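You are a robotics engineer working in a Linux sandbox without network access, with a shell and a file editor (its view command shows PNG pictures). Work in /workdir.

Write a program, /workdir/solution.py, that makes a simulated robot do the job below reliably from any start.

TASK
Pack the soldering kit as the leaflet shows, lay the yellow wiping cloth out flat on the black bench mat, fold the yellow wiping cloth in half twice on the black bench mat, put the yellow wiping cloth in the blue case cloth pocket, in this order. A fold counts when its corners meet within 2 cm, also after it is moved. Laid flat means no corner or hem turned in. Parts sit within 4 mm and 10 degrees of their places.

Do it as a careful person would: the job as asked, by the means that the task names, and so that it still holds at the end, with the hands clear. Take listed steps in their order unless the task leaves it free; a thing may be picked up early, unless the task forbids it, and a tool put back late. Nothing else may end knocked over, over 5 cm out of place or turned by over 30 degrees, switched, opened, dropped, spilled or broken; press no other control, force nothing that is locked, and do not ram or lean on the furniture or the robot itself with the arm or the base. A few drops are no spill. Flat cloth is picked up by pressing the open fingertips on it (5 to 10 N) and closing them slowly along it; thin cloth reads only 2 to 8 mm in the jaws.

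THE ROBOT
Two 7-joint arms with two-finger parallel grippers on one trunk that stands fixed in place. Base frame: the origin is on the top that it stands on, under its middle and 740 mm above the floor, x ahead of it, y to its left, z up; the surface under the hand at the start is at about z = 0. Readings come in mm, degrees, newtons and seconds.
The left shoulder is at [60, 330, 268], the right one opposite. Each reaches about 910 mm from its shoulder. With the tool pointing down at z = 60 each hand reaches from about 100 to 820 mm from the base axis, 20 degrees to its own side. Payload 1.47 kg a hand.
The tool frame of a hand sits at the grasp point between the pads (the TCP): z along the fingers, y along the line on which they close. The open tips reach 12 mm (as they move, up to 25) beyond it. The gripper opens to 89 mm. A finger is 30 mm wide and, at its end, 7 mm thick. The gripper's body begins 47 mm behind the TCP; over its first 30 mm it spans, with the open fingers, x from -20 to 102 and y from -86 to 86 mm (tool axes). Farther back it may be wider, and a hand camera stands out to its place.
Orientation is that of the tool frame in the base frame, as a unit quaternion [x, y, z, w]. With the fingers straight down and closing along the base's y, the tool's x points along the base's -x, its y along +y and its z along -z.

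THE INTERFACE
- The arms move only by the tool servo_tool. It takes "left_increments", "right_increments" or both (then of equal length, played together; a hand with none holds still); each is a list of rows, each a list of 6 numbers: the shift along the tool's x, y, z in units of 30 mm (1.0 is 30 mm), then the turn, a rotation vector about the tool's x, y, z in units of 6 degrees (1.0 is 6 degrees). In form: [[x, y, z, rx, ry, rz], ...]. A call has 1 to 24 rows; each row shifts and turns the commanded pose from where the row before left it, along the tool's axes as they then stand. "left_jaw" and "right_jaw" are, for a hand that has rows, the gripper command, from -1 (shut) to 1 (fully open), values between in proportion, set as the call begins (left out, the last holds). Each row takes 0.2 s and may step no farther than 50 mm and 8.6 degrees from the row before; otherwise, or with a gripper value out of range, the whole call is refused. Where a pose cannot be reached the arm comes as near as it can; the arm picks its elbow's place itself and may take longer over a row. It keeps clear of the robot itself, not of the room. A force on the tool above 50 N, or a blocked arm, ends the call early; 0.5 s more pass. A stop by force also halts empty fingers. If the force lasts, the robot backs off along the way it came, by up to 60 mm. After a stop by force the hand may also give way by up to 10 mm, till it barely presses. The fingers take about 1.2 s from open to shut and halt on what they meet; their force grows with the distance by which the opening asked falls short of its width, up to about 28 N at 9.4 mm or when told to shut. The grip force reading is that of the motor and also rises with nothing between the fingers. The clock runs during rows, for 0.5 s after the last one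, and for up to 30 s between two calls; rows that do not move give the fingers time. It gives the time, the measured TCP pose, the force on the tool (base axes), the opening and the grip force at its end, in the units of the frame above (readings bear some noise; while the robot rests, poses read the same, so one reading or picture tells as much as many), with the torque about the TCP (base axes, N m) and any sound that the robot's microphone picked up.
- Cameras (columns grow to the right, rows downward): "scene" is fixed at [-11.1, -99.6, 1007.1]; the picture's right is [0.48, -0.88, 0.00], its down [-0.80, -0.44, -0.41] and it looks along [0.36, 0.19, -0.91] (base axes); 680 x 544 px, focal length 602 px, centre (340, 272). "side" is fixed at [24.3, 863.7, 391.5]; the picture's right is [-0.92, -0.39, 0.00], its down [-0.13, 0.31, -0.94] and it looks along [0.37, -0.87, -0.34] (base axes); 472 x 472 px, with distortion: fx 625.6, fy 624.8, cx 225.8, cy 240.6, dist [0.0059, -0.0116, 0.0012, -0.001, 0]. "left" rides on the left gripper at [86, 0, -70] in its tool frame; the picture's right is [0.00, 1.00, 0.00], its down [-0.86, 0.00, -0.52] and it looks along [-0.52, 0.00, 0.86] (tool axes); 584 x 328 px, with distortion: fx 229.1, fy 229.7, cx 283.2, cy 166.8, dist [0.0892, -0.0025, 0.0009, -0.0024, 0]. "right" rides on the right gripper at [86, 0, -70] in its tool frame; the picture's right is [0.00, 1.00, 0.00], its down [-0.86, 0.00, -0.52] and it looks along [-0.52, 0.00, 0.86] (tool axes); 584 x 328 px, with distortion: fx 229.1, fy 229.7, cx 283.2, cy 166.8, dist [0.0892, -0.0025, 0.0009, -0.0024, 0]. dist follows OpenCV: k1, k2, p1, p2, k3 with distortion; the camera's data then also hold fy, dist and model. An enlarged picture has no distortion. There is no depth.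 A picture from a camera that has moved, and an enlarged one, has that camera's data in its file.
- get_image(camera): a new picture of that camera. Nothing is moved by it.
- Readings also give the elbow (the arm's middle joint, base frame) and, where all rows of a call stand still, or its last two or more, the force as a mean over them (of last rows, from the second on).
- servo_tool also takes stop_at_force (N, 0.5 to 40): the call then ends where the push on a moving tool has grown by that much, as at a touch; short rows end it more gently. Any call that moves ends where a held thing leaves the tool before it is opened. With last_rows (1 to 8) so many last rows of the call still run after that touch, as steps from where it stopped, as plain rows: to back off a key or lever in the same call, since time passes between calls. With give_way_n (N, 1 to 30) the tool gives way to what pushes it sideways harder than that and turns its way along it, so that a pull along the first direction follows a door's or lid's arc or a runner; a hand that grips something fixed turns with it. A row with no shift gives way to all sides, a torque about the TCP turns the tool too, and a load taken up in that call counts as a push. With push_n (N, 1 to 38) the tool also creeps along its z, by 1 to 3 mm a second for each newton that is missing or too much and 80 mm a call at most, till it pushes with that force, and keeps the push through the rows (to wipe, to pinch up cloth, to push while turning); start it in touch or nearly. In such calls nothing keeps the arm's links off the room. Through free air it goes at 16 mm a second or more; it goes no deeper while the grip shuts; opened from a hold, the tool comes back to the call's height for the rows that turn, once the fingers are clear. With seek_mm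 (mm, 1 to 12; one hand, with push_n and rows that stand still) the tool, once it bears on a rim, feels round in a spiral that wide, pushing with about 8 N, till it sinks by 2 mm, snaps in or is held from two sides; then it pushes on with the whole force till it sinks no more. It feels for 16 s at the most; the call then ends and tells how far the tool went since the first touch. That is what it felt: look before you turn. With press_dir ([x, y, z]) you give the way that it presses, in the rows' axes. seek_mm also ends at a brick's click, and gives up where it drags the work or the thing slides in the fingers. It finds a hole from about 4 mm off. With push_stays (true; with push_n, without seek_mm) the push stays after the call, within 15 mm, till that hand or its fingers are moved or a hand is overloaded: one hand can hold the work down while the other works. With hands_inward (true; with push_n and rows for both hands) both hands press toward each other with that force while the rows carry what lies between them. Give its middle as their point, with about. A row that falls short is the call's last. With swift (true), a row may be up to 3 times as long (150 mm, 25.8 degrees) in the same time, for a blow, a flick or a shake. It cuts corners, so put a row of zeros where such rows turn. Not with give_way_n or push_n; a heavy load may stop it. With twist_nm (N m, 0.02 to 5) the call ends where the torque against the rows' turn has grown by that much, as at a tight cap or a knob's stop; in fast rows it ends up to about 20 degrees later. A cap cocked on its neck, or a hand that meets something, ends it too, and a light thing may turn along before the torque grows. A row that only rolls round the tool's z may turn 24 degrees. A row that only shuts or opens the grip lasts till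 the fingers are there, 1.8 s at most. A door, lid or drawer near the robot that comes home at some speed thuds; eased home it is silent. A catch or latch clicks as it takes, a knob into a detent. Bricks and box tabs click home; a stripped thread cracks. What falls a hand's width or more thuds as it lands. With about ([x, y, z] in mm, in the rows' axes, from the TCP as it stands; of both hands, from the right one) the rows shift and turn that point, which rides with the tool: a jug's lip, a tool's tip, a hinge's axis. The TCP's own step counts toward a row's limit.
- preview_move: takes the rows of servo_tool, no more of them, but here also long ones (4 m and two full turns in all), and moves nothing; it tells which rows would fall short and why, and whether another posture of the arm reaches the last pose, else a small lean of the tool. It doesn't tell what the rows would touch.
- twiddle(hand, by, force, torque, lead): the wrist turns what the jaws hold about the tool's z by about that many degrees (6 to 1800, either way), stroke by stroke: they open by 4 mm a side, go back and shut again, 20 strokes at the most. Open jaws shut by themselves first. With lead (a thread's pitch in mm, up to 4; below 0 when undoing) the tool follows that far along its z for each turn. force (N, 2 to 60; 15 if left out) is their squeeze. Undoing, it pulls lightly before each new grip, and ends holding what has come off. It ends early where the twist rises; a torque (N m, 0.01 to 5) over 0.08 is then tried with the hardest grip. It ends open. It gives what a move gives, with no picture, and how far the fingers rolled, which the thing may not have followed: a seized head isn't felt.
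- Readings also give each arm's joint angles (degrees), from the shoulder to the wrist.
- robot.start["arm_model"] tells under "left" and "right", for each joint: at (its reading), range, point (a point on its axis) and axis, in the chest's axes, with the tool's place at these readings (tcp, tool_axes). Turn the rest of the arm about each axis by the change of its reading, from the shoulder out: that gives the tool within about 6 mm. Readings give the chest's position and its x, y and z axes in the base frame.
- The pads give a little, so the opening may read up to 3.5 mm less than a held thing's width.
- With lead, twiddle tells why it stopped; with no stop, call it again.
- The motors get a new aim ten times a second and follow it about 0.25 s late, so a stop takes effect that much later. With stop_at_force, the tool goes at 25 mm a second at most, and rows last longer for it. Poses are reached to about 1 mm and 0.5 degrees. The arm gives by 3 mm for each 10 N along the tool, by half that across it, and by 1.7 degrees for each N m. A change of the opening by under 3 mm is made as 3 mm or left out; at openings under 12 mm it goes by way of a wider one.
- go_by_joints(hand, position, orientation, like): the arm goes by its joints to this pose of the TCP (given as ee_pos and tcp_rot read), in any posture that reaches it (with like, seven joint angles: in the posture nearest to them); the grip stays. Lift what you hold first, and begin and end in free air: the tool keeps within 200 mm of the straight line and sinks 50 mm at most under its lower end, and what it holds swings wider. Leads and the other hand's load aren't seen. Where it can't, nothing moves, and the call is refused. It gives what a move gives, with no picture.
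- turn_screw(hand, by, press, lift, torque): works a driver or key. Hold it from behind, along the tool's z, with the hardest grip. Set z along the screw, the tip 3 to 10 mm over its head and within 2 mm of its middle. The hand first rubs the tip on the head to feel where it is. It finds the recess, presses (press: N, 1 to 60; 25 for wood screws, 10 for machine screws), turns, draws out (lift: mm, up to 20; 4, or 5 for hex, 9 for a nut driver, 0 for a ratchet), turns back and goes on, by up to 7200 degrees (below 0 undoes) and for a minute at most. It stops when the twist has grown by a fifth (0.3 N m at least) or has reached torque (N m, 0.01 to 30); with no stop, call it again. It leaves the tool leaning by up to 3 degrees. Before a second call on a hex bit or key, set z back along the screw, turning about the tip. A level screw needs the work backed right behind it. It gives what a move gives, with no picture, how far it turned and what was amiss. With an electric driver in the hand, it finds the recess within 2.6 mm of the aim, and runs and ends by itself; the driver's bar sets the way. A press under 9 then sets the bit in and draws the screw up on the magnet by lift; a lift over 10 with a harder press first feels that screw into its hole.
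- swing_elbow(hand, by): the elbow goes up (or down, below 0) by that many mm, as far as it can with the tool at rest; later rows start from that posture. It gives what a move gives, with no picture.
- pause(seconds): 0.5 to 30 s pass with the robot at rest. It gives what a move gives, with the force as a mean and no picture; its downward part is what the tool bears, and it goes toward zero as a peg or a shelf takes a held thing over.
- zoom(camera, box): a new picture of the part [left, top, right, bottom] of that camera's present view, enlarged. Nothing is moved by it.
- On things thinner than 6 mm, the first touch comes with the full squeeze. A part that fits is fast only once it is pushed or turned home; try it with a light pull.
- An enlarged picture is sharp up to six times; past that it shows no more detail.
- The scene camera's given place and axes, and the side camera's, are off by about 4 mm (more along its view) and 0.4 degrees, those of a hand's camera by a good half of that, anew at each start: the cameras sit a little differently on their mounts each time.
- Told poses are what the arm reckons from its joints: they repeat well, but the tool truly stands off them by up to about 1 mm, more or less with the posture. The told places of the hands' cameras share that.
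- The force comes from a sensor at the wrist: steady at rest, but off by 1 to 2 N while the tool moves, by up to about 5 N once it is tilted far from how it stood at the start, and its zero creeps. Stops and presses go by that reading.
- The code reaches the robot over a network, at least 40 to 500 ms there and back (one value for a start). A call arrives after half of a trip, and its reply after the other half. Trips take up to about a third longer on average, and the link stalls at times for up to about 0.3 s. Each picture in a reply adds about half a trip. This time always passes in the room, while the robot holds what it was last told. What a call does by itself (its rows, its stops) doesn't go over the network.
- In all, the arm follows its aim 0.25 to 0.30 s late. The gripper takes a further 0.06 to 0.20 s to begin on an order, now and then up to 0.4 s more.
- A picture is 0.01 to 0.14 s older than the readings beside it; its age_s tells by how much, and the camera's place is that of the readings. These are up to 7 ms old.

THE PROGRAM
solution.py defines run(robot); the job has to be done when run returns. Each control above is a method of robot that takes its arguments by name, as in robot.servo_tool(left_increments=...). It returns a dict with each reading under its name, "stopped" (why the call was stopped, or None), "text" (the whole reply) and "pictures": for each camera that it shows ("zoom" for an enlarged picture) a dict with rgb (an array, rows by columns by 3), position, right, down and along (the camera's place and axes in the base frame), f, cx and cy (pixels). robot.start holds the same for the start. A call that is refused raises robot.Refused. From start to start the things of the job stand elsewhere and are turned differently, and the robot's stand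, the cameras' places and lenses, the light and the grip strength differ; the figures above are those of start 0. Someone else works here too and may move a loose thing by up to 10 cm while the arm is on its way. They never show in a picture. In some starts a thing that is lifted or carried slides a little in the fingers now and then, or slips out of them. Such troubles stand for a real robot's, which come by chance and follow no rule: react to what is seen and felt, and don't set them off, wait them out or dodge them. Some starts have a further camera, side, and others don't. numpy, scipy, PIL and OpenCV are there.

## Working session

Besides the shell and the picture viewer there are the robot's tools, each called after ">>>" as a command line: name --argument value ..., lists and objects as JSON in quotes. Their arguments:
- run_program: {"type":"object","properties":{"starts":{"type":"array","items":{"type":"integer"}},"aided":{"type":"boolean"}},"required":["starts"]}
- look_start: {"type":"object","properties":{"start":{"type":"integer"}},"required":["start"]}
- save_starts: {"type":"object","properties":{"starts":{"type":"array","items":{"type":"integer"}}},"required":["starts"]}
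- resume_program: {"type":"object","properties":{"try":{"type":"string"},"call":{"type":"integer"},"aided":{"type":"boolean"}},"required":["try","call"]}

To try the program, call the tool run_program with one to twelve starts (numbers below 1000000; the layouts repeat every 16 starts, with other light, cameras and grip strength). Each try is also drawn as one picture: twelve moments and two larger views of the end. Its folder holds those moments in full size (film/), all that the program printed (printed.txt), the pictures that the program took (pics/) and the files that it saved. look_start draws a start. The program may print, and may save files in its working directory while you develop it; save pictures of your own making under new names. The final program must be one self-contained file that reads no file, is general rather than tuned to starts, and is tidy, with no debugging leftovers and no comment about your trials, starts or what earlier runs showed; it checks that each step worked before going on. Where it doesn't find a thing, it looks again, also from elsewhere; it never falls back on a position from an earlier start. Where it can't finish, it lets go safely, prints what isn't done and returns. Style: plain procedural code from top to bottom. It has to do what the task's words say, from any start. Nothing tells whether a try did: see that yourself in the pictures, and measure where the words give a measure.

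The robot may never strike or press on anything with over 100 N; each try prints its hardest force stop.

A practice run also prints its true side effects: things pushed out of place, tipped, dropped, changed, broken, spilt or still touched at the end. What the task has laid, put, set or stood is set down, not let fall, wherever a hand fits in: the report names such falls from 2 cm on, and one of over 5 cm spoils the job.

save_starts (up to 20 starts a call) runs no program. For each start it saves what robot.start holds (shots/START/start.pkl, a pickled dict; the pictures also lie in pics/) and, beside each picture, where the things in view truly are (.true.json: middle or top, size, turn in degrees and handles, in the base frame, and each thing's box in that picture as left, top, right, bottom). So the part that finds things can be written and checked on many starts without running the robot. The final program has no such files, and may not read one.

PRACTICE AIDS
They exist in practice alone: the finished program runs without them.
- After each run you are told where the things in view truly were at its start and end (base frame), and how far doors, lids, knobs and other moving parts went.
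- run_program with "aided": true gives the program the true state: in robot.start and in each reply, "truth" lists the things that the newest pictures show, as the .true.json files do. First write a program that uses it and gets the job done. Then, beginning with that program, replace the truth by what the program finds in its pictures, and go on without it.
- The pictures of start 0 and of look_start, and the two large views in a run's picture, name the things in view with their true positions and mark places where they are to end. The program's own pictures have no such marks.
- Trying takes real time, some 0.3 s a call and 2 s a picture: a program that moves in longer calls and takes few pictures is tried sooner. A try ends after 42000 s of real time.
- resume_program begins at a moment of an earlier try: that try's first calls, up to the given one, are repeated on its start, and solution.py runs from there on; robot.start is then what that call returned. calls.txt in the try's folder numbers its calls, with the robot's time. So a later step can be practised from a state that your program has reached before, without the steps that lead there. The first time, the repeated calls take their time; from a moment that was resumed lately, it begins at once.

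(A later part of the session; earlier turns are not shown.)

```bash
cd /workdir; cat src/f_pack.py; cat src/y_run.py src/z_dev.py; cat /tmp/e.py
```

```text
# ---------------------------------------------------------------- taking a part from one place to another

HOVER = 60
GRIP_MARGIN = 14
RELEASE_MARGIN = 7


def grips(name, lying, tips):
    """The ways to hold a part down to a height on it: the tool's pose in the part's frame, the width and a cost."""
    x, y, _ = PARTS[name]['size']
    if lying:
        choices = [(0, tilt, y, abs(tilt - 67) / 5) for tilt in (67, 75)]
    elif is_round(name):
        choices = [(0, tilt, x, abs(tilt) / 4) for tilt in (0, 12, 28)]
    else:
        choices = [(90, tilt, x, abs(tilt) / 10) for tilt in (0, 20, -20)] + [(0, tilt, y, 5) for tilt in (0, 25)]
    return [(grip_at(name, yaw, tilt, width, tips - 2 * bool(tilt and not lying)), width, cost)
            for yaw, tilt, width, cost in choices]


def grip_at(name, yaw, tilt, width, tips):
    tip, sine, cosine = tip_reach(width), math.sin(math.radians(abs(tilt))), math.cos(math.radians(tilt))
    back = (tip - 9) * sine
    if tilt > 45:
        back = max(back, tip * sine + FINGER_HALF * cosine - (PARTS[name]['size'][0] / 2 - 2))
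    height = tips + tip * cosine + FINGER_HALF * sine
    return pose_of((*(turn('z', yaw) @ [back * np.sign(tilt), 0, height]), yaw, tilt, 0))


def top_grips(name):
    """The ways to hold a lying part from straight above, across it or by its ends."""
    _, y, z = PARTS[name]['size']
    heights = (45, 17) if is_brush(name) else (z / 2,)
    return [(frame((0, 0, height), turn('x', spin + skew)) @ grip_at(name, 0, 90, width, -FINGER_HALF), width,
             abs(skew) / 2 + (heights[0] - height) / 10) for height in heights
            for spin, width in ((0, y), (180, y), (90, z), (270, z)) for skew in (0, 15, -15) if width < 80]


def alike(name, pose):
    """The poses in which an upright part looks the same."""
    spins = [0] if is_lying(pose) else range(0, 360, 15 if is_round(name) else 180)
    return [pose @ frame(rotation=turn('z', spin)) for spin in spins]


def with_part(name, grip, width):
    """The hand's boxes and one around the part that it holds."""
    points = apply(np.linalg.inv(grip), hull_of(name))
    return np.concatenate([hand_boxes(width), [[points.min(0), points.max(0)]]])


def arm_cost(hand, goal):
    """How awkward a stance is for the arm."""
    yaw, radius = SIDE[hand] * goal[3], np.linalg.norm(wrist_way(hand, goal))
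    if not -25 < yaw < 250:
        return math.inf
    return max(0, 10 - yaw) / 15 + max(0, yaw - 110) / 60 + max(0, radius - 640) / 12 + max(0, 190 - radius) / 25


def roomy(poses, grip, width, points):
    """Those of a part's poses that leave room for the hand, each with a cost for how little."""
    boxes = hand_boxes(min(width, FULL_OPENING))
    rooms = [min(gap(frame((0, 0, lift)) @ pose @ grip, boxes, points) for lift in (8, 35)) for pose in poses]
    return [(pose, 12 * max(0, 1 - room / 12) ** 2) for pose, room in zip(poses, rooms) if room > 1.5]


def plan_transfer(job, name, targets, holds, rim, limit):
    """Chooses a hand, a hold and routes that take a part to one of the targets, over a rim of some height."""
    part = levelled(name, job['parts'][name])
    points = obstacles(job, but=name)
    options = []
    for grip, width, grip_cost in holds:
        starts = roomy(alike(name, part), grip, width + GRIP_MARGIN, points)
        ends = roomy(targets, grip, width + RELEASE_MARGIN, points[points[:, 2] > rim])
        for hand, (start, start_cost), (target, end_cost) in itertools.product(HANDS, starts, ends):
            pick, place = stance_of(start @ grip, hand), stance_of(target @ grip, hand)
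            cost = (grip_cost + start_cost + end_cost + arm_cost(hand, pick) + arm_cost(hand, place)
                    + abs(pick[3] - place[3]) / 150 + (stance(job, hand)[2] > 350)
                    + 4 * sum(np.abs(pick - failed).max() < 20 for failed in job['failed picks']))
            if place[4] > 45:
                cost += 4 * (1 + pose_of(place)[1, 2] * SIDE[hand])
            options.append(dict(cost=cost, hand=hand, grip=grip, width=width, pick=pick, place=place, target=target,
                                rise=rim - apply(target, hull_of(name))[:, 2].min() + 14))
    options = sorted((plan for plan in options if plan['cost'] < limit), key=lambda plan: plan['cost'])
    for hand in dict.fromkeys(plan['hand'] for plan in options):
        park(job, [other(hand)])
        plan = first_workable(job, name, [plan for plan in options if plan['hand'] == hand])
        if plan:
            log(name, hand, round(plan['cost'], 1), plan['pick'], plan['place'], [round(way[2]) for way in plan['carry']])
            return plan
    log('NO WAY', name, len(options))
    return None


def first_workable(job, name, options):
    """The first of one hand's options that its arm can carry out, with its routes."""
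    approaches, beyond = {}, set()
    vias = apply(job['case'], [(x, -CASE_HALF[1] - 45, 0) for x in (-140, 60)])[:, :2]
    for plan in options:
        hand, pick, place = plan['hand'], plan['pick'], plan['place']
        start, end = [tuple(np.round(each)) for each in (pick, place)]
        if end in beyond or len(beyond) + len(approaches) > 12:
            continue
        if start not in approaches:
            boxes = hand_boxes(min(plan['width'] + GRIP_MARGIN, FULL_OPENING))
            ways = routes(hand, stance(job, hand), pick + HOVER * UP, boxes, obstacles(job))
            approaches[start] = first_in_reach(job, hand, ways, after=[pick])
        if approaches[start]:
            boxes = with_part(name, plan['grip'], plan['width'])
            ways = routes(hand, pick, place + plan['rise'] * UP, boxes, obstacles(job, but=name), vias)
            carry = first_in_reach(job, hand, ways, [*approaches[start], pick], [place])
            if carry:
                return {**plan, 'approach': approaches[start], 'carry': carry}
            beyond.add(end)
    return None


def close_view(job, hand, name, pose):
    size = np.array(PARTS[name]['size'])
    return take(job, hand, block_around(pose, size[:2] / 2 + 14, size[2]))


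def holds(job, plan):
    return -8 < opening(job, plan['hand']) - plan['width'] < 3


def pick_up(job, name, plan):
    """Goes to the part, looks at it once more and grips it. Returns whether it is held."""
    hand, width = plan['hand'], plan['width']
    spread = min(width + GRIP_MARGIN, FULL_OPENING)
    set_jaws(job, [hand], spread)
    if not go_along(job, hand, plan['approach']):
        return False
    view = take(job, hand)
    if not track(job, view, name):
        survey_parts(job, loose(job))
        return False
    for each in loose(job):
        if each != name:
            track(job, view, each, least=.65)
    part = min(alike(name, levelled(name, job['parts'][name])),
               key=lambda pose: np.abs(pose @ plan['grip'] - pose_of(plan['pick']))[:3, :3].sum())
    pick = stance_of(part @ plan['grip'], hand)
    room = gap(pose_of(pick + 8 * UP), hand_boxes(spread), obstacles(job, but=name))
    if np.abs(pick - plan['pick']).max() > 15 or room < .5 or not go_along(job, hand, [pick + (HOVER - 5) * UP]):
        return False
    stopped = move(job, {hand: pick}, stop_at_force=6)
    there, sure = refit(close_view(job, hand, name, part), name, part, 5)
    log('  before grip', bool(stopped), sure, (there - part)[:3, 3])
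    if not stopped and arrived(job, {hand: pick}) and sure > .2 and np.linalg.norm((there - part)[:3, 3]) < 4:
        set_jaws(job, [hand], width - 11)
        if holds(job, plan):
            part[:2, 3] = (tool(job, hand) @ np.linalg.inv(plan['grip']))[:2, 3]
            fitted, sure = refit(close_view(job, hand, name, part), name, part, 2.5)
            log('  gripped', sure, np.linalg.inv(part)[:3] @ fitted[:, 3], opening(job, hand))
            plan['rest'] = fitted if sure > .3 else part
            plan['grip'] = np.linalg.inv(plan['rest']) @ tool(job, hand)
            return True
        set_jaws(job, [hand], spread)
    move(job, {hand: pick + HOVER * UP})
    return False


def fetch(job, name, plan):
    """Picks a part up and carries it over its target. Returns whether it is held there."""
    hand = plan['hand']
    if not pick_up(job, name, plan):
        log('  not picked', job['reading']['stopped'], opening(job, hand))
        job['failed picks'].append(plan['pick'])
        return False
    lifted = stance(job, hand)
    lifted[2] = plan['carry'][0][2]
    if go_along(job, hand, [lifted, *plan['carry'][1:]], 150) and holds(job, plan):
        return True
    give_up(job, name, plan)
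    return False


def let_go(job, hands):
    """Lowers whatever these hands still hold till it rests, and opens them."""
    for hand in hands:
        if opening(job, hand) > 1.2 and job['reading'][hand + '_grasp_force'] > 8:
            here = stance(job, hand)
            move(job, {hand: here + (25 - here[2]) * UP}, stop_at_force=4)
            set_jaws(job, [hand], opening(job, hand) + GRIP_MARGIN)
            lift_off(job, [hand])


def give_up(job, name, plan):
    """Sets a part back where it was taken from or else down where it is, and looks where one that has fallen lies."""
    hand = plan['hand']
    log('LOST', name, opening(job, hand), stance(job, hand))
    job['failed picks'].append(plan['pick'])
    if holds(job, plan):
        above = stance_of(plan['rest'] @ plan['grip'], hand) + 25 * UP
        boxes = with_part(name, plan['grip'], plan['width'])
        way = first_in_reach(job, hand, routes(hand, stance(job, hand), above, boxes, obstacles(job, but=name)))
        if way and go_along(job, hand, way, 150):
            return set_down(job, name, plan, plan['rest'])
    let_go(job, [hand])
    job['dropped'].add(name)
    survey_parts(job, loose(job))


def creep(job, hand, goal, force):
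    """Goes slowly to a stance, till the hand meets something."""
    here = stance(job, hand)
    count = math.ceil(np.linalg.norm((goal - here)[:3]) / 2 + .01)
    return follow(job, {hand: np.linspace(here, goal, count + 1)[1:]}, stop_at_force=force)


def set_down(job, name, plan, pose):
    hand = plan['hand']
    creep(job, hand, stance_of(pose @ plan['grip'], hand) - 6 * UP, 4)
    let_part_go(job, name, plan, pose)


def let_part_go(job, name, plan, pose):
    """Opens the fingers a little and draws them off a part that rests in this pose."""
    hand = plan['hand']
    set_jaws(job, [hand], plan['width'] + RELEASE_MARGIN)
    job['parts'][name] = pose
    here = stance(job, hand)
    if here[4] > 45:
        away = np.r_[-45 * tool(job, hand)[:3, 2], 0, 0, 0]
    else:
        away = (apply(pose, hull_of(name))[:, 2].max() + 15 - here[2] + tip_reach(plan['width'])) * UP
    move(job, {hand: here + away}, 100)


def free_poses(job, name, rotations):
    """The poses of a part on the mat, in these rotations, that keep it farthest from other things."""
    spots = apply(job['mat'], lattice(range(-60, 61, 15), range(-90, 121, 15), [MAT_TOP]))
    poses = np.array([frame(spot) @ resting(name, rotation) for spot in spots for rotation in rotations])
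    axes = poses[:, None, :2, 3] + np.linspace(0, PARTS[name]['size'][2], 5)[:, None] * poses[:, None, :2, 2]
    rooms = KDTree(obstacles(job, but=name)[:, :2]).query(axes)[0].min(1)
    return [poses[best] for best in np.argsort(-rooms)[:24] if rooms[best] > rooms.max() - 10]


def shift(job, name):
    """Moves a part to a free place on the mat. Returns whether there is a way.

    One that has tipped over is stood up there, or else laid down so that the hand has room for that.
    """
    lying, ways = is_lying(job['parts'][name]), []
    if not is_brush(name):
        tips = max(PARTS[name]['size'][2] / 2 - 20, 1) if lying else PARTS[name]['tips']
        ways.append((grips(name, lying, tips), [turn('z', each) for each in range(0, 360, 15)]))
    if lying:
        ways.append((top_grips(name), [turn('ZY', (each, 90)) for each in (120, 150, 180)]))
    for choices, rotations in ways:
        targets = [levelled(name, pose) for pose in free_poses(job, name, rotations)]
        plan = plan_transfer(job, name, targets, choices, MAT_TOP, math.inf)
        if plan:
            if fetch(job, name, plan):
                set_down(job, name, plan, plan['target'])
            return True
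    return False


# ---------------------------------------------------------------- packing the kit

# For each try at a recess: which of the grips that the picture allows to go by, and the offsets to feel at.
PROBES = ((0, [(0, 0), (1.6, 0), (-1.6, 0)]), (1, [(0, 0), (0, 1.5), (0, -1.5)]), (0, [(0, 0), (3.2, 0), (-3.2, 0)]))


def measure_in_hand(job, name, plan):
    """The tool's pose in the held part's frame if the part has stayed put, and if it has slid; the likelier first."""
    hand, grip = plan['hand'], plan['grip']
    expected = tool(job, hand) @ np.linalg.inv(grip)
    view = close_view(job, hand, name, expected)
    across = unit(grip[:3, 1] * [1, 1, 0])
    pads = frame(apply(grip, (0, 0, 8)), np.column_stack([np.cross(across, [0, 0, 1]), across, [0, 0, 1]]))
    sideways, highest = (np.arange(-6, 6.1), 7) if is_brush(name) else ([-.5, 0, .5], 2)
    slides = lattice(sideways, [-.6, 0, .6], np.arange(-11, highest + .1), [0], np.arange(-8, 8.1), [0])
    poses = expected @ pads @ nudge(slides) @ np.linalg.inv(pads)
    matches, sizes = outline_match(view, name, expected, poses), np.abs(slides) @ [1.5, 0, .5, 0, 1, 0]
    merits = matches - .03 * np.sqrt(sizes + 1)
    stayed, slid = np.where(sizes < 1.6, merits, -1).argmax(), merits.argmax()
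    log('  in hand', matches[stayed], slides[stayed][[0, 2, 4]], matches[slid], slides[slid][[0, 2, 4]])
    order = [slid, stayed] if matches[slid] > matches[stayed] + .075 else [stayed, slid]
    return np.linalg.inv(poses[order]) @ tool(job, hand)


def lower_in(job, hand, goal, depth, offsets):
    """Feels for the recess at these offsets from a stance that lies depth below its rim, and goes in."""
    for offset in offsets:
        aim = goal + np.r_[turn('z', goal[3])[:2, :2] @ offset, 0, 0, 0, 0]
        if move(job, {hand: aim + (depth + 5) * UP}, 60) or not arrived(job, {hand: aim + (depth + 5) * UP}):
            return False
        if not creep(job, hand, aim + max(depth - 6, 0) * UP, 3):
            stopped = move(job, {hand: aim}, stop_at_force=7)
            log('  lowered', offset, bool(stopped), stance(job, hand) - aim)
            if stance(job, hand)[2] < aim[2] + depth / 4:
                return True
        log('  rim', offset, stance(job, hand) - aim - depth * UP, job['reading'][hand + '_force'], job['reading'][hand + '_ft_torque'])
        move(job, {hand: np.r_[stance(job, hand)[:2], aim[2] + depth + 5, aim[3:]]}, 60)
    return False


def put_in(job, name, plan):
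    """Lines the held part up with its recess, lowers it and lets go. Returns whether it went in."""
    hand = plan['hand']
    target = np.linalg.inv(plan['case']) @ plan['target']
    for choice, offsets in PROBES:
        grip = measure_in_hand(job, name, plan)[choice]
        job['parts'][name] = tool(job, hand) @ np.linalg.inv(grip)
        case = track_case(job, take(job, hand), hand)
        case = job['case'] if case is None else case
        goal = stance_of(case @ target @ grip, hand)
        tips = apply(pose_of(goal), box_corners(hand_boxes(plan['width'] + RELEASE_MARGIN)[[0, 3]]))[..., 2].min()
        short = max(0, foam_top(name) + case[2, 3] + 3 - tips)
        above = np.r_[goal[:2], stance(job, hand)[2], goal[3:]]
        went_in = lower_in(job, hand, goal + short * UP, foam_top(name) - CASE_FLOOR - short, offsets)
        if not holds(job, plan):
            break
        if went_in:
            let_part_go(job, name, plan, seat(name, job['case']))
            return True
        move(job, {hand: above})
    return False


def sits(job, view, name):
    """Whether a view shows the part in its recess."""
    target = seat(name, job['case'])
    pose, _, support = snap([view], part_edges(name), target, (2, 2, 2, 2, 2, 0), 3.5)
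    log('  seated', support, np.linalg.inv(target)[:3] @ pose @ [0, 0, 20, 1], likeness(view, name, pose[None])[0])
    return support > .2 and np.linalg.norm(apply(pose, (0, 0, 20)) - apply(target, (0, 0, 20))) < 8


def is_packed(job, name, hand):
    """Looks at a part that was let go in its recess, if need be a second time from above."""
    if sits(job, take(job, hand), name):
        return True
    park(job)
    return sits(job, take(job, 'scene', block_around(job['parts'][name], (60, 60), 120)), name)


def neighbours(job, name):
    """The loose parts that are close enough to a part to be in the hand's way, the nearest first."""
    own = KDTree(apply(job['parts'][name], surface(name)))
    gaps = {each: own.query(apply(job['parts'][each], surface(each)))[0].min()
            for each in loose(job) if each != name and each in job['parts']}
    return [each for each in sorted(gaps, key=gaps.get) if gaps[each] < 80]


def pack_part(job, name):
    job['failed picks'], shifted = [], []
    for attempt in range(14):
        if name not in job['parts'] and survey_parts(job, [name]):
            continue
        lying, plan = is_lying(job['parts'][name]), None
        if lying == is_brush(name):
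            targets = alike(name, seat(name, job['case']))
            plan = plan_transfer(job, name, targets, grips(name, lying, PARTS[name]['tips']), foam_top(name), 15 + attempt)
        if plan is None:
            movable = sorted((name, *neighbours(job, name)), key=shifted.count)
            shifted.append(next((each for each in movable if shift(job, each)), None))
            if shifted[-1] is None:
                survey_parts(job, loose(job))
            continue
        plan['case'] = job['case']
        if not fetch(job, name, plan):
            continue
        if not put_in(job, name, plan):
            give_up(job, name, plan)
            survey_parts(job, [name])
        elif is_packed(job, name, plan['hand']):
            job['packed'].append(name)
            return
        else:
            job['dropped'].add(name)
            del job['parts'][name]
    raise Unfinished(f'the {name} is not packed')


def pack_kit(job):
    survey_case(job)
    log('case', job['case'][:3, 3], heading(job['case']), [m[:3, 3] for m in job['mounts'].values()])
    log('missing', survey_parts(job, list(PARTS)))
    for name in PARTS:
        pack_part(job, name)


# ---------------------------------------------------------------- the job

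def begin(robot):
    """What the program knows, as it stands at the start."""
    job = dict(robot=robot, reading=robot.start, gains={}, mounts={}, cameras={}, parts={}, packed=[], dropped=set(),
               cloth=np.empty((0, 3)), case=None, mat=None)
    for camera in ('scene', *HANDS):
        picture = robot.start['pictures'][camera]
        job['gains'][camera], job['mounts'][camera] = white_gains(picture['rgb']), np.eye(4)
        whole = job['cameras'][camera] = prepare(picture, job['gains'][camera], np.eye(4))
        if camera in HANDS:
            whole['pose'] = np.linalg.inv(tool(job, camera)) @ whole['pose']
    return job


def run(robot):
    job = begin(robot)
    try:
        pack_kit(job)
        park(job)
        pickle.dump({k: v for k, v in job.items() if k != 'robot'}, open('job.pkl', 'wb')); log('PACKED')
        fold_and_stow(job)
        log('DONE')
    except (Unfinished, robot.Refused) as problem:
        print('Not done:', problem); log('NOT DONE', problem)
        let_go(job, HANDS)
    park(job)


import pickle, traceback, time, os
np.set_printoptions(precision=1, suppress=True, linewidth=200)
_T0 = time.time()
_STATE = {}
def log(*a):
    with open('log.txt', 'a') as f:
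        print('[%4d %5.1f #%d]' % (time.time() - _T0, _STATE.get('time', 0), _STATE.get('n', 0)), *[round(x, 2) if isinstance(x, float) else x for x in a], file=f)
def start_number():
    return int(os.getcwd().split('start')[-1].split('_')[0].split('/')[0])
class Spy:
    def __init__(self, robot):
        self.robot, self.start, self.Refused = robot, robot.start, robot.Refused
    def __getattr__(self, name):
        def call(**k):
            t = time.time()
            _STATE['n'] = _STATE.get('n', 0) + 1
            r = getattr(self.robot, name)(**k)
            _STATE['last'] = r
            _STATE['time'] = r.get('time', _STATE.get('time', 0))
            with open('spy.txt', 'a') as f:
                print('#%d %s real %.1f sim %.1f' % (_STATE['n'], name, time.time() - t, _STATE['time']), {a: (len(b) if 'incr' in a else b) for a, b in k.items()},
                      r['text'].replace('\n', ' | ') if name not in ('get_image', 'zoom') else '', file=f)
            if r.get('truth'):
                with open('truth.txt', 'a') as f:
                    print(_STATE['n'], repr([(t['name'], t.get('centre', t.get('top')), t.get('yaw'), t.get('tilt'), t.get('own_corners')) for t in r['truth']]), file=f)
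            return r
        return call
_run = run
V = dict(along2=84, short=6, dx=1, dy=0, mid=3, reach1=35, reach2=45, jam=7, reach4=44, along4=66, insets=(60, 18), H=62, ease=0, jam4=14, S4=10)
def run(robot):
    k = start_number() // 16
    V.update(VARIANTS[k % len(VARIANTS)]); log('V', V)
    try: _run(Spy(robot))
    except Exception: log(traceback.format_exc())
VARIANTS = [{}]
def truth_cloth(job, camera=None):
    r = job['robot'].get_image(camera=camera) if camera else _STATE.get('last', {})
    for t in r.get('truth') or []:
        if t['name'] == 'yellow wiping cloth':
            c = np.array(t['own_corners']) - [*job['mat'][:2, 3], 0]
            return 'T %s %s' % (c.round().astype(int).tolist(), t.get('lies_open'))
    return ''
VARIANTS = [dict(along2=a, reach2=b, along4=c, reach4=d) for a, b, c, d in [
    (100, 45, 52, 42), (86, 45, 44, 42), (100, 40, 52, 48), (86, 40, 44, 48),
    (100, 45, 60, 42), (86, 45, 52, 48), (100, 40, 60, 48), (92, 40, 52, 42),
    (100, 45, 44, 48), (92, 45, 44, 42), (108, 45, 60, 42), (92, 40, 52, 48)]]
```

```bash
cd /workdir; ls runs | tail -14; cat cl5.sh; d=$(ls -d runs/054*3122*); ls $d; cut -c1-220 $d/log.txt | head -90
```

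```text
052_start3066
053_start2818
054_start3083
054_start3101
054_start3118
054_start3122
054_start3141
054_start3155
054_start3183
054_start3192
054_start3201
054_start3220
054_start3238
054_start3260
#!/bin/sh
# compact cloth log from fold 1 on: cl5.sh RUN starts
r=$1; shift
for s in "$@"; do python3 - $r $s <<'P'
import sys,re,numpy as np
L=open('/workdir/runs/%s_start%s/log.txt'%tuple(sys.argv[1:3])).read().split('\n')
v=eval(L[0].split(' V ')[1]); F=[k for k,l in enumerate(L) if 'FOLDED' in l]
out=[]
for l in L[F[0]-1:] if F else []:
    t=l.split('] ',1)[-1].strip()
    if t.startswith('cloth'):
        c=np.array(eval(t.split(' T ')[1].rsplit(' ',1)[0])) if ' T ' in t else None
        out.append('\n   '+('' if c is None else ' '.join('%s(%d %d %d)'%(n,*p) for n,p in zip('ABCD',c))))
    elif t.startswith('length'): out.append('g%.0f r%.0f'%tuple(map(float,t.split()[-2:])))
    elif t.startswith('pinched'): out.append('o'+re.search(r'\(([\d.]+)',t).group(1))
    elif t.startswith('shut') and '(0.' in t: out.append('empty')
    elif t.startswith('behind'): out.append('b%.1f'%np.mean([float(x) for x in re.search(r'\[([^\]]*)\]',t).group(1).split()]))
    elif t.startswith('held'): out.append('last'+re.search(r'\[[^\]]*\]',t).group(0))
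    elif t.startswith('stroke'): out.append('s'+t.split()[1])
    elif t.startswith('STOP'): out.append('stop:'+('left' if 'held thing' in t else 'FORCE'))
    elif t.startswith(('OFF','TOO','NOT','Trace')): out.append(t[:50])
    elif t.startswith(('FOLDED','STOWED')): out.append(t.split()[0])
print(sys.argv[2],{k:v[k] for k in __import__('os').environ.get('K','reach2').split(',')},' '.join(out))
P
done
calls.txt
film.png
log.txt
printed.txt
solution.py
spy.txt
truth.txt
[   0   0.0 #0] V {'along2': 86, 'short': 6, 'dx': 1, 'dy': 0, 'mid': 3, 'reach1': 35, 'reach2': 40, 'jam': 7, 'reach4': 48, 'along4': 44, 'insets': (60, 18), 'H': 62, 'ease': 0, 'jam4': 14, 'S4': 10}
[  83  27.5 #14] calibrate scene 1.0 [-3.7  1.4 -7. ]
[ 104  35.3 #17] calibrate right 0.98 [-0.7  0.3 -0.3]
[ 104  35.3 #17] case [344.4 329.6   0. ] 0.07 [array([-3.7,  1.4, -7. ]), array([-0.5,  0.9, -2.4]), array([-0.7,  0.3, -0.3])]
[ 126  44.9 #20]   rewinding right [52.4, -58.2, -51.9, 108.6, -44.8, 109.1, -149.7]
[ 131  46.3 #22]   case 0.92 [ 0.2 -0.  -0.7]
[ 143  46.3 #23] missing []
[ 161  46.3 #25] gel bottle left 1.0 [299.5 156.2  66.5  15.   -0.    0. ] [314.2 342.4  68.5  15.1  -0.    0. ] [126, 126, 114]
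[ 196  67.3 #32]   before grip False 0.87 [-0.   0.3  0. ]
[ 203  69.2 #34]   gripped 0.66 [ 1.3 -0.9  0. ] 31.9
[ 221  74.7 #38]   in hand 0.7706546 [0. 0. 0.] 0.7706546 [0. 0. 0.]
[ 223  74.7 #39]   case 0.91 [-0.2 -0.   0.2]
[ 238  80.0 #42]   lowered (0, 0) False [-0.2  0.2  0.7 -0.1  0.   0.1]
[ 250  83.1 #45]   seated 0.61 [-3.  -1.  24.5] 0.50176626
[ 254  83.1 #47] gas can left 0.0 [352.4 -46.3  80.9  45.   -0.    0. ] [314.1 403.4  82.9  45.1  -0.    0. ] [177, 177, 129]
[ 293  97.4 #55]   before grip False 0.67 [-0.1 -0.2  0. ]
[ 299  99.3 #57]   gripped 0.45 [-0.6 -0.2  0. ] 39.5
[ 331 107.0 #61]   in hand 0.6669523 [ 0. -1.  0.] 0.6669523 [ 0. -1.  0.]
[ 334 107.0 #62]   case 0.95 [ 0.1 -0.2  0.2]
[ 349 112.6 #65]   lowered (0, 0) False [-0.1  0.1 -0.   0.3  0.3  0. ]
[ 358 115.7 #68]   seated 0.68 [-1.7  0.3 21.2] 0.7564961
[ 369 120.2 #72] red brush right 2.0 [264.4  69.2  32.8 -13.2 -23.    0. ] [314.3 271.6  67.6 -89.9  67.    0. ] [138, 138, 114]
[ 417 138.4 #80]   before grip False 0.91 [ 0.8 -0.2  0. ]
[ 426 140.3 #82]   gripped 0.71 [ 0.  -0.5 -0.4] 22.0
[ 464 150.7 #87]   in hand 0.782836 [0. 0. 0.] 0.782836 [0. 0. 0.]
[ 467 150.7 #88]   case 0.97 [ 0.2  0.2 -0.1]
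[ 482 156.4 #91]   lowered (0, 0) False [-0.8 -0.1  0.1 -0.2 -0.2 -0.4]
[ 492 159.6 #94]   seated 0.66 [-0.7  1.9 17.6] 0.7088914
[ 495 159.6 #96] blue brush right 1.6 [236.6 -13.9  32.8  -2.5 -23.    0. ] [314.3 227.7  67.6 -89.9  67.    0. ] [174, 174, 114]
[ 533 176.4 #104]   before grip False 0.92 [ 0.6 -0.3  0. ]
[ 538 178.2 #106]   gripped 0.73 [ 0.  -1.2 -1. ] 22.4
[ 569 189.3 #111]   in hand 0.7328427 [0. 1. 0.] 0.7598704 [1. 2. 1.]
[ 571 189.3 #112]   case 0.95 [ 0.3  0.2 -0.2]
[ 592 194.9 #115]   lowered (0, 0) False [ 0.3 -0.1 -0.2 -0.   0.   0. ]
[ 604 197.8 #118]   seated 0.64 [ 1.4  1.4 19. ] 0.6718457
[ 608 197.8 #120] tape spool right 5.0 [425.7  -4.2  37.8 -15.   -0.    0. ] [252.3 256.4  39.8 -14.9  -0.    0. ] [92, 92, 92, 68]
[ 648 212.0 #127]   before grip False 0.97 [-0.2 -0.   0. ]
[ 655 213.9 #129]   gripped 0.83 [-0.6 -1.1  0. ] 40.7
[ 683 221.3 #134]   in hand 0.77464265 [ 0. -1.  0.] 0.77464265 [ 0. -1.  0.]
[ 685 221.3 #135]   case 0.86 [ 0.9 -0.7 -0.3]
[ 701 225.6 #138]   lowered (0, 0) False [ 0.8 -0.1 -0.   0.1  0.2 -0.1]
[ 710 228.4 #141]   seated 0.78 [ 2.  -0.2 19.2] 0.8685076
[ 733 237.3 #146] solder reel left 1.6 [392.6 158.6  43.1  15.   -0.    0. ] [252.2 325.3  45.1  15.1  -0.    0. ] [121, 121, 121, 73]
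[ 764 250.0 #153]   before grip False 0.88 [0.  0.3 0. ]
[ 771 251.8 #155]   gripped 0.84 [ 0.4 -0.6  0. ] 45.6
[ 798 259.9 #160]   in hand 0.7597685 [ 0. -1.  0.] 0.7597685 [ 0. -1.  0.]
[ 800 259.9 #161]   case 0.98 [-0.4 -0.6  1.4]
[ 818 264.9 #164]   lowered (0, 0) False [-0.7  0.1  0.   0.2 -0.3 -0.1]
[ 830 267.8 #167]   seated 0.61 [-1.4  0.8 21. ] 0.71885043
[ 833 267.8 #169] flux tin left 1.2 [385.8  66.9  39.3  15.   -0.    0. ] [252.1 399.2  41.3  15.1  -0.    0. ] [177, 177, 69]
[ 865 279.9 #177]   before grip False 0.76 [-0.2 -0.1  0. ]
[ 873 281.7 #179]   gripped 0.44 [-0.4 -0.7  0. ] 51.7
[ 905 289.7 #183]   in hand 0.77033067 [ 0. -1. -1.] 0.77033067 [ 0. -1. -1.]
[ 907 289.7 #184]   case 0.94 [-0.6  0.1  0.9]
[ 923 294.2 #187]   lowered (0, 0) False [-0.3  0.1  0.2 -0.1  0.  -0.2]
[ 932 296.5 #190]   seated 0.96 [-2.1  0.1 20.6] 1.0
[ 949 302.4 #193]   rewinding left [48.4, -55.2, -51.6, 109.3, -42.2, 106.9, -152.0]
[ 953 303.6 #196] olive box right 3.9 [195.6 145.5  40.6 -27.4  -0.    0. ] [195.4 274.4  42.6 -89.9  -0.    0. ] [83, 83, 71]
[ 985 317.0 #203]   before grip False 1.0 [ 0.  -0.2  0. ]
[ 991 319.0 #205]   gripped 0.75 [0.8 0.1 0. ] 31.5
[1016 324.6 #209]   in hand 0.7917814 [ 0. -1.  0.] 0.7917814 [ 0. -1.  0.]
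[1018 324.6 #210]   case 0.96 [-0.1 -0.3 -0.2]
[1034 329.0 #213]   lowered (0, 0) False [-0.2 -0.7  0.1 -0.3  0.2 -0. ]
[1043 331.3 #216]   seated 0.77 [-0.6  0.3 20.6] 0.8475539
[1047 331.3 #218]    cannot right [[195, 371, 71, -89, 19, 0], [195, 371, 43, -89, 19, 0]] right hand would fall short: row 8, 9, 10 (row 8: the arm would meet the robot's body; short by 44.0 mm and 8.0 degrees; no clear
[1051 331.3 #220]    cannot right [[195, 377, 69, -89, 0, 0], [195, 377, 41, -89, 0, 0]] right hand would fall short: row 8, 9, 10 (row 8: the arm would meet the other arm; short by 163.0 mm and 31.0 degrees; no clear po
[1054 331.3 #222]    cannot right [[195, 377, 61, 0, 0, 0], [195, 377, 33, 0, 0, 0]] right hand would fall short: row 7, 8, 9 (row 7: the arm would meet the robot's body; short by 166.0 mm and 36.0 degrees; no clear post
[1085 341.8 #227]    cannot left [[195, 377, 69, 90, 0, 0], [195, 377, 41, 90, 0, 0]] left hand would fall short: row 10, 11, 12 (row 10: joint 2, 4 at its end (1 is at the shoulder); short by 72.0 mm and 14.0 degrees; n
[1089 341.8 #229]    cannot left [[195, 382, 71, 90, 19, 0], [195, 382, 43, 90, 19, 0]] left hand would fall short: row 10, 11, 12 (row 10: joint 2, 4 at its end (1 is at the shoulder); short by 205.0 mm and 25.0 degrees
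[1089 341.8 #230] abrasive block left 10.4 [169.1 -64.   41.2 173.6  20.    0. ] [195.2 382.5  43.2  90.1  20.    0. ] [203, 203, 203, 71]
[1137 358.7 #238]   before grip False 0.99 [ 1. -0.  0.]
[1145 360.9 #240]   gripped 0.88 [-0.5 -1.1  0. ] 31.9
[1191 372.4 #245]   in hand 0.72506976 [-0.5  0.   0. ] 0.72506976 [-0.5  0.   0. ]
[1193 372.4 #246]   case 0.0 [0. 0. 0.]
[1207 376.8 #249]   lowered (0, 0) False [ 0.3  0.3 11.5 -0.1 -0.2  0. ]
[1207 376.8 #249]   rim (0, 0) [ 0.3  0.3  3.  -0.1 -0.2  0. ] [-1.6, 0.5, 0.4] [-0.03, -0.23, 0.09]
[1226 381.6 #253]   lowered (1.6, 0) False [-0.2 -0.1  9.8  0.3 -0.2  0.1]
[1226 381.6 #253]   rim (1.6, 0) [-0.2 -0.1  1.3  0.3 -0.2  0.1] [-1.5, 0.2, 0.3] [0.01, -0.22, 0.08]
[1244 386.2 #257]   lowered (-1.6, 0) False [-0.1  0.7 13.7 -0.2 -0.2  0.1]
[1244 386.2 #257]   rim (-1.6, 0) [-0.1  0.7  5.2 -0.2 -0.2  0.1] [-1.6, 0.5, 0.3] [-0.03, -0.23, 0.08]
[1253 388.1 #260]   in hand 0.73571193 [-0.5  0.   0. ] 0.73571193 [-0.5  0.   0. ]
[1255 388.1 #261]   case 0.77 [-0.1 -1.3  0.9]
[1269 392.6 #264]   lowered (0, 0) False [-0.5  0.  12.1 -0.2 -0.2  0.1]
[1269 392.6 #264]   rim (0, 0) [-0.5  0.   3.6 -0.2 -0.2  0.1] [-1.6, 0.3, 0.3] [-0.01, -0.23, 0.09]
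[1288 397.3 #268]   lowered (0, 1.5) False [ 1.   0.1 13.8  0.3  0.3 -0.1]
[1288 397.3 #268]   rim (0, 1.5) [ 1.   0.1  5.3  0.3  0.3 -0.1] [-1.6, 0.2, 0.6] [0.03, -0.22, 0.09]
[1305 402.0 #272]   lowered (0, -1.5) False [-0.3 -0.2 10.9 -0.2 -0.2  0.1]
[1305 402.0 #272]   rim (0, -1.5) [-0.3 -0.2  2.4 -0.2 -0.2  0.1] [-1.6, 0.5, 0.7] [-0.01, -0.23, 0.08]
[1313 403.9 #275]   in hand 0.7488592 [-0.5  0.   0. ] 0.7488592 [-0.5  0.   0. ]
[1315 403.9 #276]   case 0.7 [-0.3 -1.1  0.9]
```

```bash
cd /workdir; d=$(ls -d runs/054*3122*); cut -c1-170 $d/log.txt | sed -n '91,135p'; echo ...; tail -5 $d/log.txt | cut -c1-200; grep -E '^#(24[5-9]|250|251) ' $d/spy.txt | cut -c1-900
```

```text
[1330 408.3 #279]   lowered (0, 0) False [ 0.2  0.1 12.2  0.1 -0.2  0.1]
[1330 408.3 #279]   rim (0, 0) [ 0.2  0.1  3.6  0.1 -0.2  0.1] [-1.5, 0.3, 0.4] [0.0, -0.21, 0.07]
[1345 412.9 #283]   lowered (3.2, 0) False [ 0.  -0.   7.9  0.1 -0.2  0.1]
[1345 412.9 #283]   rim (3.2, 0) [ 0.  -0.  -0.7  0.1 -0.2  0.1] [-1.8, 0.4, 0.3] [-0.02, -0.25, 0.09]
[1365 417.6 #287]   lowered (-3.2, 0) False [-0.2  2.4 12.8  0.1  0.3 -0.1]
[1365 417.6 #287]   rim (-3.2, 0) [-0.2  2.4  4.2  0.1  0.3 -0.1] [-1.5, 0.6, 0.6] [-0.02, -0.21, 0.08]
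[1371 419.5 #289] LOST abrasive block 31.9 [195.6 383.5  70.9  90.1  19.7   0. ]
[1372 419.5 #290]    cannot left [[167, -62, 118, 172, 19, 0], [167, -62, 66, 172, 19, 0]] left hand would fall short: row 2, 3, 4 (row 2: the arm would meet the robot's 
[1373 419.5 #291]    cannot left [[167, -62, 130, 172, 19, 0], [167, -62, 66, 172, 19, 0]] left hand would fall short: row 2, 3, 4 (row 2: the arm would meet the robot's 
[1375 419.5 #292]    cannot left [[167, -62, 130, 172, 19, 0], [167, -62, 66, 172, 19, 0]] left hand would fall short: row 2, 3, 4 (row 2: the arm would meet the robot's 
[1401 430.6 #298]   rewinding left [13.0, -29.3, -42.0, 112.4, -19.0, 90.1, -175.4]
[1405 431.9 #300]   case 0.77 [-1.8 -3.2  5.5]
[1438 446.0 #308]   case 0.7 [-0.2 -0.2  6.2]
[1470 460.0 #316]    cannot right [[194, 373, 117, -86, 19, 0], [194, 373, 57, -86, 19, 0]] right hand would fall short: row 4, 5 (row 4: the arm would meet the other arm
[1471 460.0 #318] abrasive block left 9.6 [196.9 379.2  49.9   3.6  25.    0. ] [196.3 373.5  35.9   0.3  25.    0. ] [88, 88, 64]
[1505 474.4 #326]   case 0.78 [-0.2 -0.4  6.4]
[1528 481.6 #330]   not picked None 88.9
[1528 481.6 #330] NO WAY abrasive block 0
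[1531 481.6 #331]    cannot left [[194, 378, 101, 0, 0, 0], [194, 378, 41, 0, 0, 0]] left hand would fall short: row 3, 4, 5 (row 3: the arm would meet the robot's body; 
[1532 481.6 #332]    cannot left [[194, 378, 101, -14, 0, 0], [194, 378, 41, -14, 0, 0]] left hand would fall short: row 3, 4, 5 (row 3: the arm would meet the robot's bo
[1533 481.6 #333]    cannot left [[194, 378, 101, -14, 0, 0], [194, 378, 41, -14, 0, 0]] left hand would fall short: row 3, 4, 5 (row 3: the arm would meet the robot's bo
[1535 481.6 #334]    cannot left [[194, 378, 101, -14, 0, 0], [194, 378, 41, -14, 0, 0]] left hand would fall short: row 3, 4, 5 (row 3: the arm would meet the robot's bo
[1536 481.6 #335]    cannot left [[194, 378, 109, 90, 0, 0], [194, 378, 49, 90, 0, 0]] left hand would fall short: row 2, 3, 4 (row 2: the arm would meet the robot's body
[1537 481.6 #336]    cannot left [[194, 378, 101, 165, 0, 0], [194, 378, 41, 165, 0, 0]] left hand would fall short: row 5 (row 5: joint 2, 4 at its end (1 is at the shou
[1539 481.6 #337]    cannot left [[194, 378, 101, 165, 0, 0], [194, 378, 41, 165, 0, 0]] left hand would fall short: row 5 (row 5: joint 2, 4 at its end (1 is at the shou
[1540 481.6 #338]    cannot left [[194, 378, 101, 165, 0, 0], [194, 378, 41, 165, 0, 0]] left hand would fall short: row 5 (row 5: joint 2, 4 at its end (1 is at the shou
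[1542 481.6 #339]    cannot left [[194, 378, 101, 15, 0, 0], [194, 378, 41, 15, 0, 0]] left hand would fall short: row 3, 4, 5 (row 3: the arm would meet the robot's body
[1558 490.3 #343]    cannot right [[194, 378, 101, 0, 0, 0], [194, 378, 41, 0, 0, 0]] right hand would fall short: row 2, 3, 4 (row 2: the arm is stretched; short by 103.
[1560 490.3 #344]    cannot right [[194, 378, 101, -194, 0, 0], [194, 378, 41, -194, 0, 0]] right hand would fall short: row 4, 5, 6 (row 4: the arm is stretched; short b
[1562 490.3 #345]    cannot right [[194, 378, 101, -194, 0, 0], [194, 378, 41, -194, 0, 0]] right hand would fall short: row 5, 6, 7 (row 5: the arm is stretched; short b
[1564 490.3 #346]    cannot right [[194, 378, 101, -194, 0, 0], [194, 378, 41, -194, 0, 0]] right hand would fall short: row 5, 6, 7 (row 5: the arm is stretched; short b
[1566 490.3 #347]    cannot right [[194, 378, 101, -14, 0, 0], [194, 378, 41, -14, 0, 0]] right hand would fall short: row 2, 3, 4 (row 2: the arm is stretched; short by 
[1567 490.3 #348]    cannot right [[194, 378, 101, 15, 0, 0], [194, 378, 41, 15, 0, 0]] right hand would fall short: row 2, 3, 4 (row 2: the arm is stretched; short by 10
[1567 490.3 #348] NO WAY abrasive block 96
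[1569 490.3 #349]   case 0.84 [-0.2 -0.3  6.5]
[1591 498.6 #353] NO WAY abrasive block 0
[1594 498.6 #354]    cannot left [[196, 347, 101, 0, 0, 0], [196, 347, 41, 0, 0, 0]] left hand would fall short: row 3, 4, 5 (row 3: the arm would meet the robot's body; 
[1596 498.6 #355]    cannot left [[196, 347, 101, 180, 0, 0], [196, 347, 41, 180, 0, 0]] left hand would fall short: row 5 (row 5: joint 2, 4 at its end (1 is at the shou
[1597 498.6 #356]    cannot left [[196, 347, 101, 180, 0, 0], [196, 347, 41, 180, 0, 0]] left hand would fall short: row 5 (row 5: joint 2, 4 at its end (1 is at the shou
[1599 498.6 #357]    cannot left [[196, 347, 101, 180, 0, 0], [196, 347, 41, 180, 0, 0]] left hand would fall short: row 5 (row 5: joint 2, 4 at its end (1 is at the shou
[1600 498.6 #358]    cannot left [[196, 347, 109, 90, 0, 0], [196, 347, 49, 90, 0, 0]] left hand would fall short: row 2, 3, 4 (row 2: the arm would meet the robot's body
[1601 498.6 #359]    cannot left [[196, 347, 109, 75, 0, 0], [196, 347, 49, 75, 0, 0]] left hand would fall short: row 2, 3, 4 (row 2: the arm would meet the robot's body
[1602 498.6 #360]    cannot left [[196, 347, 101, 15, 0, 0], [196, 347, 41, 15, 0, 0]] left hand would fall short: row 3, 4, 5 (row 3: the arm would meet the robot's body
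[1603 498.6 #361]    cannot left [[196, 347, 101, 195, 0, 0], [196, 347, 41, 195, 0, 0]] left hand would fall short: row 5 (row 5: joint 2, 4 at its end (1 is at the shou
[1606 498.6 #362]    cannot left [[196, 347, 101, 195, 0, 0], [196, 347, 41, 195, 0, 0]] left hand would fall short: row 5 (row 5: joint 2, 4 at its end (1 is at the shou
...
[2568 702.9 #725]    cannot right [[196, 347, 101, -194, 0, 0], [196, 347, 41, -194, 0, 0]] right hand would fall short: row 5, 6, 7 (row 5: the arm is stretched; short by 89.0 mm and 17.0 degrees; an
[2571 702.9 #726]    cannot right [[196, 347, 101, -14, 0, 0], [196, 347, 41, -14, 0, 0]] right hand would fall short: row 2, 3, 4 (row 2: the arm is stretched; short by 72.0 mm and 1.0 degrees; no cl
[2571 702.9 #726] NO WAY abrasive block 144
[2572 702.9 #727]   case 0.69 [-0.2 -0.3  6.4]
[2594 712.1 #731] NOT DONE the abrasive block is not packed
#245 zoom real 1.2 sim 372.4 {'camera': 'left', 'box': [104, 115, 466, 318]} 
#246 get_image real 2.2 sim 372.4 {'camera': 'left'} 
#247 servo_tool real 3.6 sim 373.9 {'left_increments': 1} time: 373.9 | left_ee_pos: [195.6, 384.4, 62.7] | left_tcp_rot: [0.697, -0.696, 0.122, 0.121] | left_force: [-1.7, 0.4, 0.4] | left_ft_torque: [-0.01, -0.24, 0.1] | left_opening: 31.9 | left_grasp_force: 26.6 | left_joint angles: [-51.3, -45.3, 13.6, 181.1, 27.9, 60.7, -150.2] | left_elbow: [-38.1, 188.1, 510.0] | right_ee_pos: [330.5, -589.4, 371.0] | right_tcp_rot: [0.26, 0.966, -0.001, 0.002] | right_force: [0.6, 0.0, -0.2] | right_ft_torque: [0.01, 0.09, 0.0] | right_opening: 38.8 | right_grasp_force: 0.1 | right_joint angles: [47.7, -53.8, -51.8, 109.3, -41.5, 105.9, -152.7] | right_elbow: [-56.1, -518.8, 466.7] | left joints allow a turn about the tool's z of: [30.0, -30.0] | chest position: [0.2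, -0.1, 267.9] | chest axes: [[1.0, 0.0, 0.0], [0.0, 1.0, 0.0], [0.0, 0.0, 1.0]]
#248 servo_tool real 7.0 sim 375.8 {'left_increments': 6, 'stop_at_force': 3} time: 375.8 | left_ee_pos: [196.0, 384.4, 60.2] | left_tcp_rot: [-0.697, 0.697, -0.122, -0.121] | left_force: [-1.7, 0.4, 0.4] | left_ft_torque: [-0.01, -0.25, 0.1] | left_opening: 31.9 | left_grasp_force: 26.4 | left_joint angles: [-52.7, -44.8, 15.9, 181.2, 29.8, 60.4, -151.5] | left_elbow: [-32.0, 185.9, 512.0] | right_ee_pos: [330.6, -589.4, 371.0] | right_tcp_rot: [0.26, 0.966, -0.001, 0.002] | right_force: [0.7, 0.0, -0.1] | right_ft_torque: [0.01, 0.11, 0.0] | right_opening: 38.8 | right_grasp_force: 0.1 | right_joint angles: [47.7, -53.8, -51.8, 109.3, -41.5, 106.0, -152.7] | right_elbow: [-56.1, -518.8, 466.7] | left joints allow a turn about the tool's z of: [20.0, 0.0] | chest position: [0.2, -0.1, 267.9] | chest axes: [[1.0, 0.0, 0.0], [0.0, 1.0, 0.0], [0.0, 0.0, 1.0]]
#249 servo_tool real 3.8 sim 376.8 {'left_increments': 1, 'stop_at_force': 7} time: 376.8 | left_ee_pos: [196.0, 384.4, 60.2] | left_tcp_rot: [-0.697, 0.697, -0.122, -0.121] | left_force: [-1.6, 0.5, 0.4] | left_ft_torque: [-0.03, -0.23, 0.09] | left_opening: 31.9 | left_grasp_force: 27.2 | left_joint angles: [-52.7, -44.8, 15.9, 181.2, 29.8, 60.4, -151.5] | left_elbow: [-32.0, 185.9, 512.0] | left hand out of reach, approached as far as the arm can: row 1 (row 1: the arm would meet the robot's body; short by 11.0 mm and 0.0 degrees) | right_ee_pos: [330.6, -589.4, 371.0] | right_tcp_rot: [0.26, 0.966, -0.001, 0.002] | right_force: [0.7, -0.1, -0.1] | right_ft_torque: [0.02, 0.09, 0.0] | right_opening: 38.8 | right_grasp_force: 0.1 | right_joint angles: [47.7, -53.8, -51.8, 109.3, -41.5, 106.0, -152.7] | right_elbow: [-56.1, -518.8, 466.7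] | left joints allow a turn about the tool's z of
#250 servo_tool real 4.3 sim 377.7 {'left_increments': 1} time: 377.7 | left_ee_pos: [195.8, 384.3, 62.2] | left_tcp_rot: [0.696, -0.696, 0.125, 0.123] | left_force: [-1.6, 0.5, 0.2] | left_ft_torque: [-0.04, -0.22, 0.09] | left_opening: 31.9 | left_grasp_force: 26.6 | left_joint angles: [-53.1, -44.7, 15.4, 180.8, 29.4, 61.0, -151.9] | left_elbow: [-30.9, 185.9, 511.8] | right_ee_pos: [330.6, -589.4, 371.0] | right_tcp_rot: [0.26, 0.966, -0.001, 0.002] | right_force: [0.7, 0.0, -0.1] | right_ft_torque: [0.02, 0.1, 0.0] | right_opening: 38.8 | right_grasp_force: 0.1 | right_joint angles: [47.7, -53.8, -51.8, 109.3, -41.5, 106.0, -152.7] | right_elbow: [-56.1, -518.8, 466.7] | left joints allow a turn about the tool's z of: [30.0, -20.0] | chest position: [0.2, -0.1, 267.9] | chest axes: [[1.0, 0.0, 0.0], [0.0, 1.0, 0.0], [0.0, 0.0, 1.0]]
#251 servo_tool real 3.2 sim 378.7 {'left_increments': 1} time: 378.7 | left_ee_pos: [195.6, 385.1, 62.2] | left_tcp_rot: [0.699, -0.694, 0.122, 0.121] | left_force: [-1.4, 0.2, 0.5] | left_ft_torque: [0.03, -0.19, 0.07] | left_opening: 31.9 | left_grasp_force: 27.2 | left_joint angles: [-53.0, -45.3, 15.7, 181.1, 29.5, 60.9, -151.2] | left_elbow: [-33.1, 182.9, 510.1] | right_ee_pos: [330.6, -589.4, 371.0] | right_tcp_rot: [0.26, 0.966, -0.001, 0.002] | right_force: [0.6, 0.0, -0.1] | right_ft_torque: [0.02, 0.09, 0.0] | right_opening: 38.8 | right_grasp_force: 0.1 | right_joint angles: [47.7, -53.8, -51.8, 109.3, -41.5, 106.0, -152.7] | right_elbow: [-56.1, -518.8, 466.7] | left joints allow a turn about the tool's z of: [30.0, -50.0] | chest position: [0.2, -0.1, 267.9] | chest axes: [[1.0, 0.0, 0.0], [0.0, 1.0, 0.0], [0.0, 0.0, 1.0]]
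```

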